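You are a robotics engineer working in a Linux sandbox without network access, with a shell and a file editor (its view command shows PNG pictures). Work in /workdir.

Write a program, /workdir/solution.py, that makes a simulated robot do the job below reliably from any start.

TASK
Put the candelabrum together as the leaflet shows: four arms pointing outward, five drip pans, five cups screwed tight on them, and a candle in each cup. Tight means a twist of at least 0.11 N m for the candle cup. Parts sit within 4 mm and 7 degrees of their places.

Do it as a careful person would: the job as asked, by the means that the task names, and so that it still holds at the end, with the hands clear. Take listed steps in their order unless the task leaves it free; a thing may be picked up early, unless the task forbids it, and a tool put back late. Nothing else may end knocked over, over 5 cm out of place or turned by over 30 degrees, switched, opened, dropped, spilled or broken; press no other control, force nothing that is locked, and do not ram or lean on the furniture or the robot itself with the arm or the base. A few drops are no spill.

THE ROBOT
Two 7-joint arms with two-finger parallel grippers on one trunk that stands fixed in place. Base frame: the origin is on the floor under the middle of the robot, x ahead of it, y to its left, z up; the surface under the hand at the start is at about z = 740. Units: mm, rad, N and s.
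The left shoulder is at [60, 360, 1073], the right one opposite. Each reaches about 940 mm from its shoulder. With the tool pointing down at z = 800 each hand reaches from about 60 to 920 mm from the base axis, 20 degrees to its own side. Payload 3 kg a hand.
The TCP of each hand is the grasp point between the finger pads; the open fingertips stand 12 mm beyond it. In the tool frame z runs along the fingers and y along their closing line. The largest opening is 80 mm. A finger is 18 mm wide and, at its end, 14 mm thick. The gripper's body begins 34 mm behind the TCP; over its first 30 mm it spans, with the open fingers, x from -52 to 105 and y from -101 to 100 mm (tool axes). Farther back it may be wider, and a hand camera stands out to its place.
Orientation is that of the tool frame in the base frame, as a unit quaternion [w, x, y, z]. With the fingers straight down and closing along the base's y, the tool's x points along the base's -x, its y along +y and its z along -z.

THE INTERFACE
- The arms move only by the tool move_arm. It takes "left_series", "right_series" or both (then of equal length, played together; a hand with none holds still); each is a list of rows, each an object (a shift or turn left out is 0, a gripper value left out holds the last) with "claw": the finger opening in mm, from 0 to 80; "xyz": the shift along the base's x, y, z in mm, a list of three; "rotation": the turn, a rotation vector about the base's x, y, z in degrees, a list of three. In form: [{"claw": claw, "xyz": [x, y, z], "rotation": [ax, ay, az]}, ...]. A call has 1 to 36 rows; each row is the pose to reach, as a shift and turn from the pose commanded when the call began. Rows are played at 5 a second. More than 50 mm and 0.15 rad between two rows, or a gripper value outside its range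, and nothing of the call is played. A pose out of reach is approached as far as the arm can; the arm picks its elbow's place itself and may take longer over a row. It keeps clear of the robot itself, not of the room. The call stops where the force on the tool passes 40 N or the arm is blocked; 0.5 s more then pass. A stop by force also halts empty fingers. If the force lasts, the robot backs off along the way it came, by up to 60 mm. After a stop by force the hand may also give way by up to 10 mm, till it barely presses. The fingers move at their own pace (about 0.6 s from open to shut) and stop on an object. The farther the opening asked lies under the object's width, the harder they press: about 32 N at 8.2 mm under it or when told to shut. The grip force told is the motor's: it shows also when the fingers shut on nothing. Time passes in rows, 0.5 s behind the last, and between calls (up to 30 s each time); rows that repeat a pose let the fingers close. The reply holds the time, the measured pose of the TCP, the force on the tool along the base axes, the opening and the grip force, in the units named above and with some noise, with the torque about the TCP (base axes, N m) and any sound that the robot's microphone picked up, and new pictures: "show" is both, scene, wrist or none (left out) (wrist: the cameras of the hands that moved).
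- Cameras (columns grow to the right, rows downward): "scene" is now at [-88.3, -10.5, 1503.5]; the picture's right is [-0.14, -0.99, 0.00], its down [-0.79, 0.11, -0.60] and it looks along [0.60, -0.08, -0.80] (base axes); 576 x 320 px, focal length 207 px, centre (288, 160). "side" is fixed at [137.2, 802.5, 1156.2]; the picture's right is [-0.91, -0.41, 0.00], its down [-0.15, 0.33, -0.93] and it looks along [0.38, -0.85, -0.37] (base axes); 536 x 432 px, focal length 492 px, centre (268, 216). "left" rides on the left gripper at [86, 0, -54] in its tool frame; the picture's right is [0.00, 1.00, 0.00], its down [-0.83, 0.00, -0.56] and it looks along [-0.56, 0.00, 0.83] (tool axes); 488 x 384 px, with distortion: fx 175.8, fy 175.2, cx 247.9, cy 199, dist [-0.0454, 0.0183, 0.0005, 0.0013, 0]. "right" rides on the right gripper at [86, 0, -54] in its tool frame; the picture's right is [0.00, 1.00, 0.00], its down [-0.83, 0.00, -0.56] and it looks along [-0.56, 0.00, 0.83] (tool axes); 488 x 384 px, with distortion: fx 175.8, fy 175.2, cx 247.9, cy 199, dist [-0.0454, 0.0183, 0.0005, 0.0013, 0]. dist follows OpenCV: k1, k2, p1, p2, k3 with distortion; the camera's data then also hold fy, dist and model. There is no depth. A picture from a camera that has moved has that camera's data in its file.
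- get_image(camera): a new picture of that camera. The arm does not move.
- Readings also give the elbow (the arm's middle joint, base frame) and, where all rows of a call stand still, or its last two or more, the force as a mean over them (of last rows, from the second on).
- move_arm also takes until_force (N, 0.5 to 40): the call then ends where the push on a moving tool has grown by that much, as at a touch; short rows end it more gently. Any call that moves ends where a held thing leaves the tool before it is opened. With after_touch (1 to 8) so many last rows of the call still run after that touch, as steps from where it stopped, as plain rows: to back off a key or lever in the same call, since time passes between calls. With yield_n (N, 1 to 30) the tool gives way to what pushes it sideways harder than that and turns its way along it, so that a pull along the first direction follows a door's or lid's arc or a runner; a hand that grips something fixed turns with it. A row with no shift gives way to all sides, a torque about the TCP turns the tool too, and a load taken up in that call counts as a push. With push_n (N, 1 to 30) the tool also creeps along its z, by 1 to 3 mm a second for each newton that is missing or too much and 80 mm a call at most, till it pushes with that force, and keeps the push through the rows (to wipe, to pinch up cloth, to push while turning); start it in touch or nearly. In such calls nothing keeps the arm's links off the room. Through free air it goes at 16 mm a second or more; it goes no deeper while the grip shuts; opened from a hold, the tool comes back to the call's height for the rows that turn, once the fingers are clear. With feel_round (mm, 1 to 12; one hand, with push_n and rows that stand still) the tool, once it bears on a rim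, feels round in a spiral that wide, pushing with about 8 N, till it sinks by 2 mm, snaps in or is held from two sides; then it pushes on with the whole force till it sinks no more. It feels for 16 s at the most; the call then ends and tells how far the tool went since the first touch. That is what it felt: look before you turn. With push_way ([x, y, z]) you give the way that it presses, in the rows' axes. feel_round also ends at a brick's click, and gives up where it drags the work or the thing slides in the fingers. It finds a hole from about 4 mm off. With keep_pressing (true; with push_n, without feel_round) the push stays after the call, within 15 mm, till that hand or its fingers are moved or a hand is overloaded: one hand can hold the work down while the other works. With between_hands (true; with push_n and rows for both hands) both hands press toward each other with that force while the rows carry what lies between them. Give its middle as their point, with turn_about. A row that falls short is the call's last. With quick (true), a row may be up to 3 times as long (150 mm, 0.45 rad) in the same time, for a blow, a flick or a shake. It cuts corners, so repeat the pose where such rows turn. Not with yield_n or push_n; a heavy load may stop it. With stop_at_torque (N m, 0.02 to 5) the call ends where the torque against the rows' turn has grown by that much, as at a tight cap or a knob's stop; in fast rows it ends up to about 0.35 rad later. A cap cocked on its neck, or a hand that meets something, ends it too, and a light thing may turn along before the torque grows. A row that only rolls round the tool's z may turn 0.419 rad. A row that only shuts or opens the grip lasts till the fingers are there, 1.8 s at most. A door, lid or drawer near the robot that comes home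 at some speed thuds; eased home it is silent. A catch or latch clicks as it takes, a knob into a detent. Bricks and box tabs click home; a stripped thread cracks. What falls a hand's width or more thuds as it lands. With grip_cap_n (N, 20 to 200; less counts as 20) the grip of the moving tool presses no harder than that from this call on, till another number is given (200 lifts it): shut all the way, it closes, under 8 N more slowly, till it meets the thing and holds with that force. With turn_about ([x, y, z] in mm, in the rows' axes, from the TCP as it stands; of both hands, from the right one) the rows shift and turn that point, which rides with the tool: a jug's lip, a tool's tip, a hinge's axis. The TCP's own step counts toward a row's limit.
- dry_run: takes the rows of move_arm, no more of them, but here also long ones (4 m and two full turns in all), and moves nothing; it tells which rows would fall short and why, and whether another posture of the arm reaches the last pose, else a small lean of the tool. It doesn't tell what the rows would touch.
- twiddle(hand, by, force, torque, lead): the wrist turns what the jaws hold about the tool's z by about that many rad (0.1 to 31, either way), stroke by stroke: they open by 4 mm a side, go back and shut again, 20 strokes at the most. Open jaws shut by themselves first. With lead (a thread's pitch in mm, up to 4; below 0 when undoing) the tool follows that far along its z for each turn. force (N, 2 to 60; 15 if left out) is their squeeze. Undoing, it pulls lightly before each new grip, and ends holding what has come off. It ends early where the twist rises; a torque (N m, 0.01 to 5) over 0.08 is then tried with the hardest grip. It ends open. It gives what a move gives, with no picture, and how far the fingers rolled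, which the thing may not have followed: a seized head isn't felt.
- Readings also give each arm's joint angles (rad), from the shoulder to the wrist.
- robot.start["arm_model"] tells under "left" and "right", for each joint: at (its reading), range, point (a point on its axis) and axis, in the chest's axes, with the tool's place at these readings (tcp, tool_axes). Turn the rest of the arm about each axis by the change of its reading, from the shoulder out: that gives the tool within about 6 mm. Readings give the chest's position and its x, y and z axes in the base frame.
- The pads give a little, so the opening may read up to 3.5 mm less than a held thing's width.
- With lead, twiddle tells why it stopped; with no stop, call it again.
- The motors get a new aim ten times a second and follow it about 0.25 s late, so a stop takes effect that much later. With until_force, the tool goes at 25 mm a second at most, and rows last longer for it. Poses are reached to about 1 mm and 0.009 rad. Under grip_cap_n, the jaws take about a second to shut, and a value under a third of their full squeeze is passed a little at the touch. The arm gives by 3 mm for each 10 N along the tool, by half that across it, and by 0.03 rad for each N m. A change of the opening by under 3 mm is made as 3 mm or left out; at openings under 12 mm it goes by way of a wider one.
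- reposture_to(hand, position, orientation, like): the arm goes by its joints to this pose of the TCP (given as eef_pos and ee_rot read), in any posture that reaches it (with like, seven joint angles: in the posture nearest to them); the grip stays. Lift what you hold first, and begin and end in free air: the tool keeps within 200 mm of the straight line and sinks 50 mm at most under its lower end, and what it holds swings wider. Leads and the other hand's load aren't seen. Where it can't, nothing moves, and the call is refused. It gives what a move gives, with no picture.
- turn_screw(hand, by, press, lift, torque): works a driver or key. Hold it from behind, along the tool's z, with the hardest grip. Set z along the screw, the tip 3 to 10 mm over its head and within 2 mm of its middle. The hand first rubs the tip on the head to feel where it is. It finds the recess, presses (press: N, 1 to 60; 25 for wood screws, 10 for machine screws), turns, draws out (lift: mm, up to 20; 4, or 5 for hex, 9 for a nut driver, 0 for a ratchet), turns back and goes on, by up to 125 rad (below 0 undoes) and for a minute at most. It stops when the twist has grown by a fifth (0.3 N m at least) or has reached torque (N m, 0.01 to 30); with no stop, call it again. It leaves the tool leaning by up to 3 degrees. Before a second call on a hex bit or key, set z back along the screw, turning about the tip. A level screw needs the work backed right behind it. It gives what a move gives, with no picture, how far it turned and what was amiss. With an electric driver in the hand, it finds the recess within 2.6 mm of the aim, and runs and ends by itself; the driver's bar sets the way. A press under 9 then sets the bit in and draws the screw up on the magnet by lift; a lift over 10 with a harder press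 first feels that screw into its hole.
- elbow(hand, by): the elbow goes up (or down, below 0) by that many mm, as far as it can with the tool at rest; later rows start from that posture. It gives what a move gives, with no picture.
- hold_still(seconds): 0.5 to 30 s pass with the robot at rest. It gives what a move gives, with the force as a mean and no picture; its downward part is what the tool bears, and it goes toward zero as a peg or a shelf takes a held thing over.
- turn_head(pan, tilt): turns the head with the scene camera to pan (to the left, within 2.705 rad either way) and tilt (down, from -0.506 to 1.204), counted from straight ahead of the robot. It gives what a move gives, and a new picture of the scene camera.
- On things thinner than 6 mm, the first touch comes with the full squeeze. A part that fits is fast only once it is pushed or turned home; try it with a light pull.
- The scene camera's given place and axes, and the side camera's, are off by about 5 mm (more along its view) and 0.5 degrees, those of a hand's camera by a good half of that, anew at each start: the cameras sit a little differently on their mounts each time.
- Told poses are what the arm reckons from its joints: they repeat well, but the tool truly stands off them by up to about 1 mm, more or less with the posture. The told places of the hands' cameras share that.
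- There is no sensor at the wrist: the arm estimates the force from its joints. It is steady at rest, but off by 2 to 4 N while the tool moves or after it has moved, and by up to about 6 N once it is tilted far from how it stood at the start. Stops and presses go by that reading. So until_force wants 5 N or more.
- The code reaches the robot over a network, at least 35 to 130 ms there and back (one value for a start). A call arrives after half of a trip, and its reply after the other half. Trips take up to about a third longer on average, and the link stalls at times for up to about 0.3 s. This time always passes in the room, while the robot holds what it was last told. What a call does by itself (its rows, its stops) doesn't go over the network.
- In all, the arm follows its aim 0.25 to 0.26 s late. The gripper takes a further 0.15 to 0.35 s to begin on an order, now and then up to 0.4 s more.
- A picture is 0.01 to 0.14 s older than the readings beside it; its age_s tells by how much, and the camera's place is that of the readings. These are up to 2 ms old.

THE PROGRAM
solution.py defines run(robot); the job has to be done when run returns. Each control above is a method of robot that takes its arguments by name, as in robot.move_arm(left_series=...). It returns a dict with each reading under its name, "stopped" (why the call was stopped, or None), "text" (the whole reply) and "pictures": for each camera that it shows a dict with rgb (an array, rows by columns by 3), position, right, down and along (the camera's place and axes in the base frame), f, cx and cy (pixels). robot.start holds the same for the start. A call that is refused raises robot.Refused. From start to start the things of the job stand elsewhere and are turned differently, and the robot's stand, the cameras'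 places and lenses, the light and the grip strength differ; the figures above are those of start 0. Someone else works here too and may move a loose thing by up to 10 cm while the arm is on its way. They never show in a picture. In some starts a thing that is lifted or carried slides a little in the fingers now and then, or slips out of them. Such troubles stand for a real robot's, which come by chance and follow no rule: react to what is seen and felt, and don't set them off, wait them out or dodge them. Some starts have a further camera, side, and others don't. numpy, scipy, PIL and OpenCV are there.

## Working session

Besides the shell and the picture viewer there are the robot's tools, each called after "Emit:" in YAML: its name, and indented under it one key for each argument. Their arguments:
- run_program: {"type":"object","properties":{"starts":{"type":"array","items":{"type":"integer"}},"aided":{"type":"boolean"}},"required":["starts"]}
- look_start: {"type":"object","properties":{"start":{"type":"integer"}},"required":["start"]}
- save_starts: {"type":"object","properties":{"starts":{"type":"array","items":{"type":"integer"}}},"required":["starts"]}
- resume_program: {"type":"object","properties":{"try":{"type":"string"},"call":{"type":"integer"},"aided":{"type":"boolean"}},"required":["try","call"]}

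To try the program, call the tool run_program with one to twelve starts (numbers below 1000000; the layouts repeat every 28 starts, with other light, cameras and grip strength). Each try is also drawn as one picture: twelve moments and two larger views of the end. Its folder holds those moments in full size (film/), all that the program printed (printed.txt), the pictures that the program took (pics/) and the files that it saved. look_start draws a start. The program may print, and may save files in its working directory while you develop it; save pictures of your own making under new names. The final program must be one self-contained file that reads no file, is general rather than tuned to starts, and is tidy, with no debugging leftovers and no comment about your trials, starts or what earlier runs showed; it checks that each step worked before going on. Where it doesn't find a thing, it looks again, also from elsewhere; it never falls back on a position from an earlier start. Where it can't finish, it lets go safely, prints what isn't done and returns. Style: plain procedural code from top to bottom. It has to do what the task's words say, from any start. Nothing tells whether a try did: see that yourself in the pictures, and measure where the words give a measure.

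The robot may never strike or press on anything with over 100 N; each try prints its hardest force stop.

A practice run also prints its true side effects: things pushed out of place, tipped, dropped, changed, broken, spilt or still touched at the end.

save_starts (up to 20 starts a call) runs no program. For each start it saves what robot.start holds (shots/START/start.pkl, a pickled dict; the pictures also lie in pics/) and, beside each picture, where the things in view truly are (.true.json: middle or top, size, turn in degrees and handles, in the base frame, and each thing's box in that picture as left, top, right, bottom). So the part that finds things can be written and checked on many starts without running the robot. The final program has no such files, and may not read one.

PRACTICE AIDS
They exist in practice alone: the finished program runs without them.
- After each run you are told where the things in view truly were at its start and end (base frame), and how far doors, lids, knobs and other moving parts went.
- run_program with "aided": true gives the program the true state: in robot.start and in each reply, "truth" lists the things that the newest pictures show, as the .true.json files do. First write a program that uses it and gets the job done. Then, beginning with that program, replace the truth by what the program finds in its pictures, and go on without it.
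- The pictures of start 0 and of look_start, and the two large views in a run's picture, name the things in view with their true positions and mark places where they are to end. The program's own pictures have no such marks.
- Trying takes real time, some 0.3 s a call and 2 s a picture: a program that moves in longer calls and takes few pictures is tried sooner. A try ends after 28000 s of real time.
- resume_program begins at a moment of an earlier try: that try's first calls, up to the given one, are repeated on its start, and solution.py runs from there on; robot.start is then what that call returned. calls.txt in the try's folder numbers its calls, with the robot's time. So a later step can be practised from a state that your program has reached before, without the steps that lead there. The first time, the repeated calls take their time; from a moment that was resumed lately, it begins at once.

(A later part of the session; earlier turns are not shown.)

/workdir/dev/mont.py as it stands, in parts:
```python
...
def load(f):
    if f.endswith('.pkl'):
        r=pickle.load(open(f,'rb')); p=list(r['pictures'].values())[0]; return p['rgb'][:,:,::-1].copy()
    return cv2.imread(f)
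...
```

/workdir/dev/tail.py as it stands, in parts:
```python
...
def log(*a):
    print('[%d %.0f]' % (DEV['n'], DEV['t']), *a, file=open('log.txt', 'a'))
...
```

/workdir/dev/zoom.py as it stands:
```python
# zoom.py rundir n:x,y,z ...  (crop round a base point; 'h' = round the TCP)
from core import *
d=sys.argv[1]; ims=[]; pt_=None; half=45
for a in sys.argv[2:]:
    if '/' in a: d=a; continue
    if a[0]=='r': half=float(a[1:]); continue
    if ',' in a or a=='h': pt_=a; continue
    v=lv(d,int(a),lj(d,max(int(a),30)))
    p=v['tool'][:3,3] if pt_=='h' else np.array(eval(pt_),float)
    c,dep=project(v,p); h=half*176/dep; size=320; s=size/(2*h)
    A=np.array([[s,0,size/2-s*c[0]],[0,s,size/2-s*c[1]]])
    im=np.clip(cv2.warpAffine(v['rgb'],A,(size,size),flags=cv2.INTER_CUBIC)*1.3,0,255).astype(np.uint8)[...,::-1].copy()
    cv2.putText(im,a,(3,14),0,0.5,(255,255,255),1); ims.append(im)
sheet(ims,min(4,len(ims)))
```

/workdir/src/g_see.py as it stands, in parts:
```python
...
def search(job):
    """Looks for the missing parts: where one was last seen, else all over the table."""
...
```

View /workdir/view/a.png

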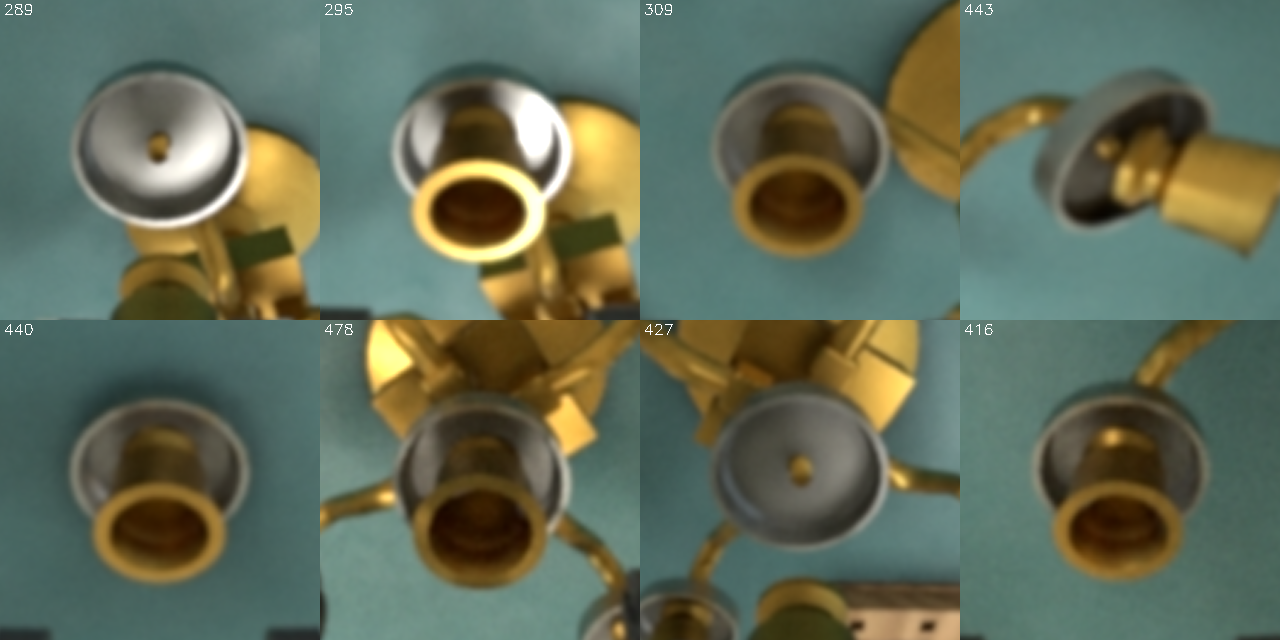

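```bash
cd /workdir && sed -n '/^\[555 /,/^\[641 /p' runs/016_start4/log.txt | grep -v "STOP\|mounted arm\|mounted foot" | cut -c1-150 | head -48; ls runs/016_start4/v59*.pkl runs/016_start4/v6[0-3]*.pkl | xargs -n1 basename | tr '\n' ' '
```

```text
[555 2146] PLAN cup(620.0 -72.6 835.4 yaw 45.9 sl 1.1) m-1.00 c-1.00 left (620.3 -72.3 861.4 yaw -75 tilt 0 lean 0) -> 4 (544.9 -149.7 889.1 yaw -175 
[557 2153]    refresh cup(620.7 -71.8 835.6 yaw 45.9 sl 1.1) m0.70 c0.90 by [0.75 0.83 0.22]  ERR [-0.   0.4 -1.4]
[562 2160]    held cup gap 29.0 met 0.66 by [-0.2  -0.15 -0.45] [ 0.03 -0.2  -0.02] ERR [0.6 0.  0.1]
[563 2167]    held cup gap 29.0 met 0.80 by [0.57 0.32 0.28] [-0.32  0.04  0.05] ERR [ 0.8 -0.  -1. ]
[563 2167]    mounted pan 4 (545.2 -149.4 861.6 yaw 45.9 sl 0.0) met 0.58 shown 1.00 col 1.00 by [0.33 0.35 0.48] ERR [ 0.2 -0.4 -0.4]
[563 2167]    goal (544.3 -149.3 889.1 yaw -175 tilt -1 lean 1) target (545.2 -149.4 863.1 yaw 45.9 sl 0.0)
[566 2172]    lowered [-0.36 -0.38  1.11] [0.5, -1.6, 1.2] True
[567 2174]    PULL [ 0.5 -0.2  8.8] [-0.1, -0.7, -0.8] False
[569 2180]    held cup gap 29.0 met 0.67 by [-0.08 -0.05  0.08] [-0.17 -0.1   0.05] ERR [ 0.8  0.7 -0.4]
[569 2180]    mounted pan 0 (620.8 -71.5 833.9 yaw 45.5 sl 1.1) met 0.62 shown 0.99 col 1.00 by [-0.02  0.45  0.47] ERR [-0.1  0.5 -0.1]
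[569 2180]    goal (620.4 -72.3 861.5 yaw -115 tilt -1 lean 1) target (620.8 -71.5 835.4 yaw 45.5 sl 0.0)
[572 2184]    lowered [ 0.53 -0.67  7.12] [-0.3, -1.4, 3.4] True
[573 2194]    FELT [ 0.23  2.33 -2.78] [-1.3, -1.9, 3.3]
[574 2194]    off aim left [-0.3 -0.1 -1.6] [ 0.12 -0.19  0.  ] (620.6 -70.0 863.7 yaw 64.8 sl 179.2)
[575 2196]    lowered [ 1.03  1.73 -2.88] [-2.0, -1.1, 3.0] True
[578 2200]    mounted cup 0 (621.2 -70.5 836.1 yaw 45.5 sl 1.1) met 0.79 shown 0.95 col 1.00 by [0.35 1.   0.7 ] ERR [ 0.4 -0.3  0.1]
[578 2200] TIGHTEN 0
[579 2202]    mounted cup 0 (621.0 -70.3 836.2 yaw 45.5 sl 1.1) met 0.66 shown 0.95 col 0.99 by [-0.17  0.23  0.81] ERR [ 0.2 -0.1  0.2]
[582 2270]    twiddle left 17 0.2 17.0 7 [-0.81  0.29 -0.2 ] 179.2 44.5
[584 2300]    twiddle left 6 0.2 6.004 4 [-1.21 -0.01 -0.5 ] 179.1 44.5
[586 2318]    twiddle left 3 0.2 3.002 3 [-0.81 -1.01  0.6 ] 179.2 44.5
[588 2336]    twiddle left 3 0.15000000000000002 3.002 2 [-0.01  0.49 -0.5 ] 179.0 44.5
[590 2361]    twiddle left 3 0.15000000000000002 3.002 3 [-0.21 -0.31 -0.3 ] 179.2 42.4
[592 2367]    mounted cup 0 (620.9 -70.8 835.9 yaw 45.5 sl 1.1) met 0.67 shown 0.95 col 1.00 by [-0.12 -0.52  0.54] ERR [ 0.1  0.4 -0.1]
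[592 2367] TROUBLE the cup didn't get tight
[593 2369] REVIEW cup
[597 2386]    mounted pan 0 (620.6 -71.2 833.2 yaw 46.1 sl 1.1) met 0.69 shown 0.69 col 0.90 by [ 0.22 -1.03 -0.17] ERR [-0.3 -0.1 -0.8]
[597 2386]    mounted pan 1 (465.5 -74.5 833.2 yaw 136.2 sl 1.1) met 0.76 shown 0.54 col 0.77 by [ 0.23 -0.6  -0.16] ERR [-0.5 -0.4 -0.8]
[597 2386]    mounted pan 2 (468.8 -230.0 833.4 yaw -134.4 sl 1.1) met 0.77 shown 0.66 col 0.90 by [-0.19 -0.34  0.01] ERR [-0.3 -1.1 -0.6]
[597 2386]    mounted pan 3 (622.9 -226.4 833.6 yaw -43.8 sl 1.1) met 0.72 shown 0.99 col 0.96 by [-0.28 -0.08  0.22] ERR [-0.  -0.5 -0.4]
[597 2386]    mounted pan 4 (544.9 -149.8 861.1 yaw 46.1 sl 0.0) met 0.69 shown 1.00 col 0.95 by [-0.4  -0.35  0.03] ERR [-0.1 -0.8 -0.9]
[597 2386]    mounted cup 1 (465.3 -73.6 835.8 yaw 136.2 sl 1.1) met 0.79 shown 0.95 col 0.99 by [-0.17  0.87  0.39] ERR [ 0.1 -0.4 -1.2]
[599 2386] PLAN cup(620.9 -70.8 835.4 yaw 45.5 sl 1.1) m0.70 c0.90 right (621.2 -70.5 861.4 yaw 45 tilt 0 lean 0) -> 4 (544.9 -149.8 889.1 yaw 106 til
[601 2398]    refresh cup(620.6 -71.6 835.7 yaw 45.5 sl 1.1) m0.84 c0.93 by [-0.34 -0.74  0.34]  ERR [-0.2 -0.3 -0.3]
[606 2405]    held cup gap 27.9 met 0.70 by [ 0.13  0.18 -0.06] [ 0.23  0.14 -0.1 ] ERR [-0.3 -0.5 -0.3]
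[607 2410]    held cup gap 27.9 met 0.75 by [-0.34 -0.15 -0.36] [-0.16 -0.09 -0.11] ERR [ 0.1 -0.3 -0.9]
[607 2410]    mounted pan 4 (545.0 -149.8 861.5 yaw 46.1 sl 0.0) met 0.63 shown 1.00 col 0.99 by [ 0.11 -0.02  0.44] ERR [ 0.  -0.8 -0.5]
[607 2410]    goal (545.0 -149.7 888.9 yaw 106 tilt 1 lean -0) target (545.0 -149.8 863.1 yaw 46.1 sl 0.0)
[610 2413]    lowered [-0.61 -0.23  9.36] [2.0, -0.3, -2.1] True
[611 2431]    off aim right [0.  2.2 0. ] [ 0.23  0.11 -0.25] (544.4 -149.9 901.3 yaw -74.6 sl 178.9)
[611 2431]    FELT [-0.61  1.97  9.36] [-2.5, 1.1, 6.7]
[612 2431]    off aim right [ 0.4 -0.4 -2. ] [ 0.02 -0.16  0.25] (544.4 -147.7 903.3 yaw -74.9 sl 178.7)
[613 2433]    lowered [-0.11  1.57  9.36] [1.4, -0.5, -0.7] True
[615 2435]    held cup gap 27.6 met 0.76 by [ 0.16 -0.31 -0.07] [-0.11 -0.08 -0.06] ERR [ 0.1  0.1 -0.3]
[615 2435]    mounted pan 4 (545.1 -151.1 861.5 yaw 46.1 sl 0.0) met 0.64 shown 1.00 col 0.99 by [ 0.03 -1.35  0.4 ] ERR [ 0.1 -0.1 -0.5]
[615 2435]    goal (544.6 -150.9 888.9 yaw 106 tilt 1 lean -0) target (545.1 -151.1 863.1 yaw 46.1 sl 0.0)
[618 2439]    lowered [0.46 0.73 8.93] [1.2, -0.5, -1.5] True
[619 2456]    off aim right [ 0.3  1.5 -0.1] [ 0.16  0.03 -0.48] (545.1 -150.2 900.8 yaw -74.7 sl 179.0)
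v592.pkl v595.pkl v596.pkl v597.pkl v600.pkl v601.pkl v606.pkl v607.pkl v615.pkl v623.pkl v638.pkl v639.pkl 
```

```bash
cd /workdir/dev && python3 zoom.py ../runs/016_start4 r35 621,-71,850 595 596 597 600 h 606 607 645,45,755 638 ../runs/016_start4 465,-74,850 597; cd ..; grep -n "" runs/016_start0/calls.txt | sed -n '428,434p' | cut -c1-260
```

```text
428:428 1461.3 s move_arm
429:429 1462.3 s move_arm
430:430 1464.8 s move_arm
431:431 1466.8 s move_arm
432:432 1468.3 s move_arm
433:433 1469.8 s move_arm
434:434 1474.3 s move_arm
```

View /workdir/view/a.png

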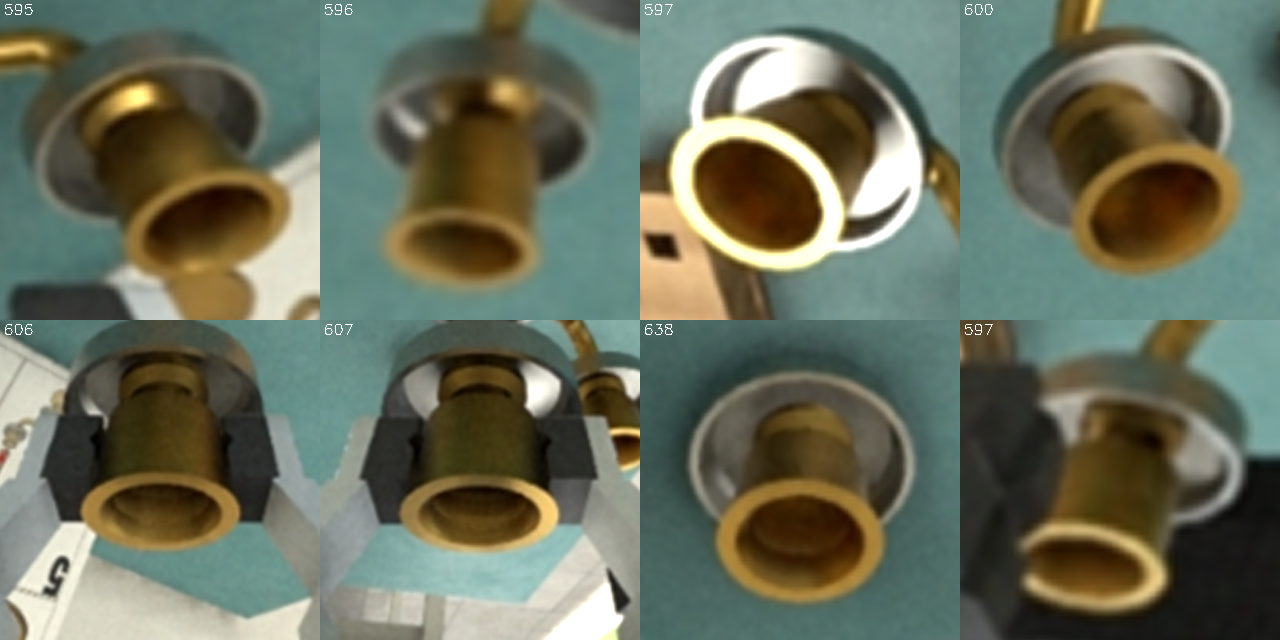

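```bash
cd /workdir && cat > dev/jt.py <<'EOF'
import sys,glob,pickle,numpy as np
np.set_printoptions(precision=2,suppress=True,linewidth=200)
d=sys.argv[1]; a,b=int(sys.argv[2]),int(sys.argv[3]); last={}
for f in sorted(glob.glob(d+'/v*.pkl'),key=lambda f:int(f.split('/v')[-1][:-4])):
    n=int(f.split('/v')[-1][:-4])
    if not a<=n<=b: continue
    r=pickle.load(open(f,'rb'))
    for h in ('left','right'):
        p=np.array(r[h+'_eef_pos']); q=np.array(r[h+'_joint angles'])
        parked=np.linalg.norm(p-[400,500 if h=='left' else -500,1060])<20
        if (parked or len(sys.argv)>4) and abs(q-last.get(h,9)).max()>0.1:
            print(n,h,p.round(),q,np.round(r[h+'_elbow'])); last[h]=q
EOF
python3 dev/jt.py runs/016_start0 0 700; echo; python3 dev/jt.py runs/016_start3 0 700; python3 - <<'EOF'
import pickle; s=pickle.load(open('/workdir/shots/0/start.pkl','rb')); print(s['arm_model']['right']['range']); print(s['arm_model']['right']['axis'][:2], s['arm_model']['right']['point'][:2])
for k in range(0,28,6):
    s=pickle.load(open(f'/workdir/shots/{k}/start.pkl','rb')); print(s['left_joint angles'],s['right_joint angles'])
EOF
```

```text
2 right [ 400. -500. 1060.] [-0.15 -0.56 -0.23  2.64 -0.14  1.06 -0.27] [ -43. -364. 1383.]
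7 left [ 400.  500. 1060.] [-0.15 -0.56 -0.23  2.63 -0.13  1.06 -0.28] [ -43.  364. 1383.]
19 right [ 400. -500. 1060.] [-0.77 -0.59  0.36  2.63  0.22  1.07 -0.58] [   1. -262. 1379.]
29 left [ 400.  500. 1060.] [-1.1  -0.69  0.65  2.62  0.44  1.14 -0.76] [  36.  202. 1358.]
78 right [ 400. -500. 1060.] [-1.05 -0.66  0.61  2.62  0.4   1.13 -0.73] [  30. -214. 1364.]
95 left [ 400.  500. 1060.] [-0.5  -0.55  0.11  2.64  0.06  1.06 -0.44] [ -20.  306. 1385.]
128 left [ 400.  500. 1060.] [-0.31 -0.55 -0.07  2.64 -0.05  1.06 -0.35] [ -32.  336. 1385.]
135 right [ 400. -500. 1060.] [-2.53  0.88  2.26  2.59 -0.67  1.28  0.17] [ -76. -532. 1315.]
188 left [ 400.  500. 1060.] [-0.63 -0.56  0.23  2.64  0.14  1.06 -0.51] [ -11.  285. 1383.]
268 left [ 400.  500. 1060.] [-0.53 -0.56  0.13  2.64  0.08  1.05 -0.46] [ -19.  302. 1385.]
387 right [ 399. -501. 1060.] [-1.26 -0.78  0.79  2.61  0.56  1.21 -0.87] [  61. -169. 1338.]
420 left [ 400.  501. 1060.] [-0.29 -0.55 -0.1   2.64 -0.06  1.06 -0.34] [ -34.  340. 1385.]
455 left [ 400.  500. 1060.] [-0.44 -0.55  0.05  2.63  0.03  1.06 -0.41] [ -23.  316. 1386.]
462 right [ 400. -500. 1060.] [-1.39 -0.89  0.88  2.59  0.67  1.28 -0.96] [  85. -141. 1314.]
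482 left [ 400.  500. 1060.] [-0.68 -0.57  0.27  2.64  0.17  1.06 -0.54] [  -7.  277. 1382.]
487 right [ 400. -500. 1060.] [-1.61 -1.11  0.99  2.56  0.87  1.47 -1.13] [ 138.  -99. 1252.]
492 left [ 400.  500. 1060.] [-0.8  -0.59  0.39  2.63  0.24  1.07 -0.59] [   4.  257. 1378.]
501 right [ 400. -500. 1060.] [-1.76 -1.33  1.03  2.54  1.    1.66 -1.24] [ 184.  -81. 1188.]
534 left [ 400.  500. 1060.] [-0.99 -0.64  0.55  2.62  0.36  1.12 -0.69] [  23.  225. 1368.]
562 left [ 400.  500. 1060.] [-1.16 -0.72  0.71  2.61  0.48  1.17 -0.8 ] [  45.  191. 1352.]
571 right [ 400. -500. 1060.] [-1.64 -1.17  1.01  2.56  0.9   1.51 -1.15] [ 148.  -92. 1238.]
576 left [ 400.  500. 1060.] [-1.36 -0.86  0.86  2.6   0.64  1.26 -0.93] [  78.  148. 1321.]
590 left [ 400.  500. 1060.] [-1.47 -0.95  0.93  2.58  0.73  1.34 -1.01] [ 102.  126. 1297.]
611 right [ 400. -500. 1060.] [-1.82 -1.43  1.04  2.53  1.05  1.75 -1.29] [ 203.  -80. 1159.]
615 left [ 400.  500. 1060.] [-1.27 -0.79  0.8   2.6   0.57  1.22 -0.87] [  62.  167. 1336.]
620 right [ 400. -500. 1060.] [-1.72 -1.28  1.03  2.54  0.96  1.61 -1.22] [ 173.  -83. 1205.]
650 left [ 400.  500. 1060.] [-1.56 -1.06  0.98  2.57  0.82  1.42 -1.09] [ 126.  105. 1267.]

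2 right [ 400. -500. 1060.] [-0.16 -0.56 -0.22  2.63 -0.13  1.06 -0.28] [ -42. -362. 1383.]
7 left [ 400.  500. 1060.] [-0.2  -0.56 -0.18  2.63 -0.11  1.06 -0.3 ] [ -38.  355. 1384.]
19 right [ 400. -500. 1060.] [-0.81 -0.59  0.4   2.63  0.25  1.08 -0.6 ] [   5. -255. 1377.]
31 left [ 400.  500. 1059.] [-1.16 -0.72  0.7   2.62  0.48  1.16 -0.79] [  44.  191. 1352.]
51 right [ 400. -500. 1060.] [-0.71 -0.57  0.3   2.63  0.18  1.08 -0.54] [  -3. -274. 1382.]
85 right [ 400. -500. 1060.] [-0.84 -0.6   0.42  2.63  0.27  1.08 -0.62] [   7. -250. 1376.]
149 left [ 400.  500. 1060.] [-2.54  0.87  2.27  2.59 -0.67  1.28  0.17] [ -76.  531. 1316.]
156 right [ 400. -500. 1060.] [-2.53  0.89  2.26  2.59 -0.67  1.29  0.18] [ -77. -535. 1312.]
306 right [ 400. -500. 1060.] [-0.6  -0.56  0.2   2.64  0.12  1.05 -0.49] [ -14. -290. 1383.]
319 left [ 400.  500. 1060.] [-1.42 -0.91  0.9   2.59  0.7   1.3  -0.98] [  92.  136. 1308.]
[[-2.86234, 2.86234], [-1.72788, 1.72788], [-2.86234, 2.86234], [0.10472, 3.03687], [-2.86234, 2.86234], [-0.57596, 3.12414], [-3.64774, 2.07694]]
[[0.0, 0.0, 1.0], [-0.1197, 0.9928, 0.0]] [[60.0, -360.0, 0.0], [60.0, -360.0, 0.0]]
[0.278, -0.201, 0.101, 2.265, 0.023, 1.077, 0.365] [0.12, 0.028, 0.082, 2.164, -0.003, 0.951, 0.204]
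[0.03, -0.218, 0.099, 2.232, 0.023, 1.124, 0.115] [0.281, -0.033, 0.134, 2.143, 0.005, 1.031, 0.412]
[0.117, -0.29, 0.112, 2.372, 0.037, 1.058, 0.206] [0.113, -0.051, 0.084, 2.094, 0.005, 1.1, 0.194]
[0.398, -0.143, 0.096, 2.131, 0.014, 1.154, 0.487] [0.031, -0.166, 0.005, 2.297, 0.0, 1.009, 0.035]
[0.072, 0.03, 0.068, 1.977, -0.003, 1.134, 0.14] [0.339, -0.106, 0.094, 2.168, 0.01, 1.08, 0.428]
```

```bash
cd /workdir && for s in 0 1 3 4; do ls -l --time-style=full-iso runs/016_start$s/{v002.pkl,log.txt,film.png} | awk '{print $7,$9}'; done; cat dev/x_short.py; ls runs/016_start3 | grep -v "^v\|^job"; cat runs/016_start3/printed.txt | head
```

```text
00:00:00.000000000 runs/016_start0/film.png
11:05:33.051571901 runs/016_start0/log.txt
10:26:28.767357049 runs/016_start0/v002.pkl
00:00:00.000000000 runs/016_start1/film.png
11:06:46.582967569 runs/016_start1/log.txt
10:26:28.859385125 runs/016_start1/v002.pkl
00:00:00.000000000 runs/016_start3/film.png
10:49:48.030924608 runs/016_start3/log.txt
10:26:28.862896058 runs/016_start3/v002.pkl
00:00:00.000000000 runs/016_start4/film.png
11:25:15.559014343 runs/016_start4/log.txt
10:26:29.468845671 runs/016_start4/v002.pkl
_open_places = open_places
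def open_places(job, kind):
    P = _open_places(job, kind)
    if kind == 'arm': return P if len(P) == 4 else []
    P = [p for p in range(5) if not mounted(job, kind, p)]
    return [p for p in P if mounted(job, BEARER[kind], p) or (kind == 'pan' and p == 4)]
def hemmed_in(job, thing): return False
calls.txt
film
film.png
fits.pkl
log.txt
pics
printed.txt
solution.py
The candelabrum is put together.
```

```bash
cd /workdir && cat > dev/st.py <<'EOF'
import sys,re,numpy as np,collections
np.set_printoptions(precision=2,suppress=True,linewidth=200)
S=collections.defaultdict(list)
for d in sys.argv[1:]:
    kind=None; first=False
    for l in open(d+'/log.txt'):
        m=re.search(r'PLAN (\w+)',l)
        if m: kind=m.group(1)
        if ' goal ' in l: first=True
        m=re.search(r'lowered \[(.*?)\]',l)
        if m and first: S['first '+kind].append(float(m.group(1).split()[2])); first=False
        m=re.search(r'(held|mounted|refresh) (\w+).*?(?:met |\) m)(\S+).*ERR \[(.*?)\]',l)
        if m: S[m.group(1)+' '+m.group(2)].append([float(m.group(3))]+[float(x) for x in m.group(4).split()])
        m=re.search(r'mounted (\w+).*col (\S+)',l)
        if m: S['col '+m.group(1)].append(float(m.group(2)))
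for k,v in sorted(S.items()):
    v=np.array(v)
    if k.startswith('first'): print(k,len(v),'miss %.2f'%(v>2.5).mean(),np.percentile(v[v<=2.5],[0,50,100]))
    elif k.startswith('col'): print(k,np.percentile(v,[0,2,10,50]))
    else: print(k,len(v),'met',np.percentile(v[:,0],[0,5,50]),'rms',np.sqrt((v[:,1:]**2).mean(0)),'max',abs(v[:,1:]).max(0))
EOF
python3 dev/st.py runs/016_start1 runs/016_start3; grep -h "GONE" runs/016_*/log.txt | cut -c1-150 | head
```

```text
[612 2103]    refresh cup(619.5 87.7 743.9 yaw 0.0 sl 0.4) m0.06 c0.00 by [ 4.07 -1.29  0.04] GONE 
[373 1097]    refresh candle(342.7 -473.4 745.5 yaw 0.0 sl 0.0) m0.80 c0.37 by [0.08 1.75 0.38] GONE ERR [-0.3  1.6  0.5]Traceback (most recent call last):
  File "/workdir/dev/st.py", line 13, in <module>
    if m: S[m.group(1)+' '+m.group(2)].append([float(m.group(3))]+[float(x) for x in m.group(4).split()])
                                               ~~~~~^^^^^^^^^^^^
ValueError: could not convert string to float: 'et'
```

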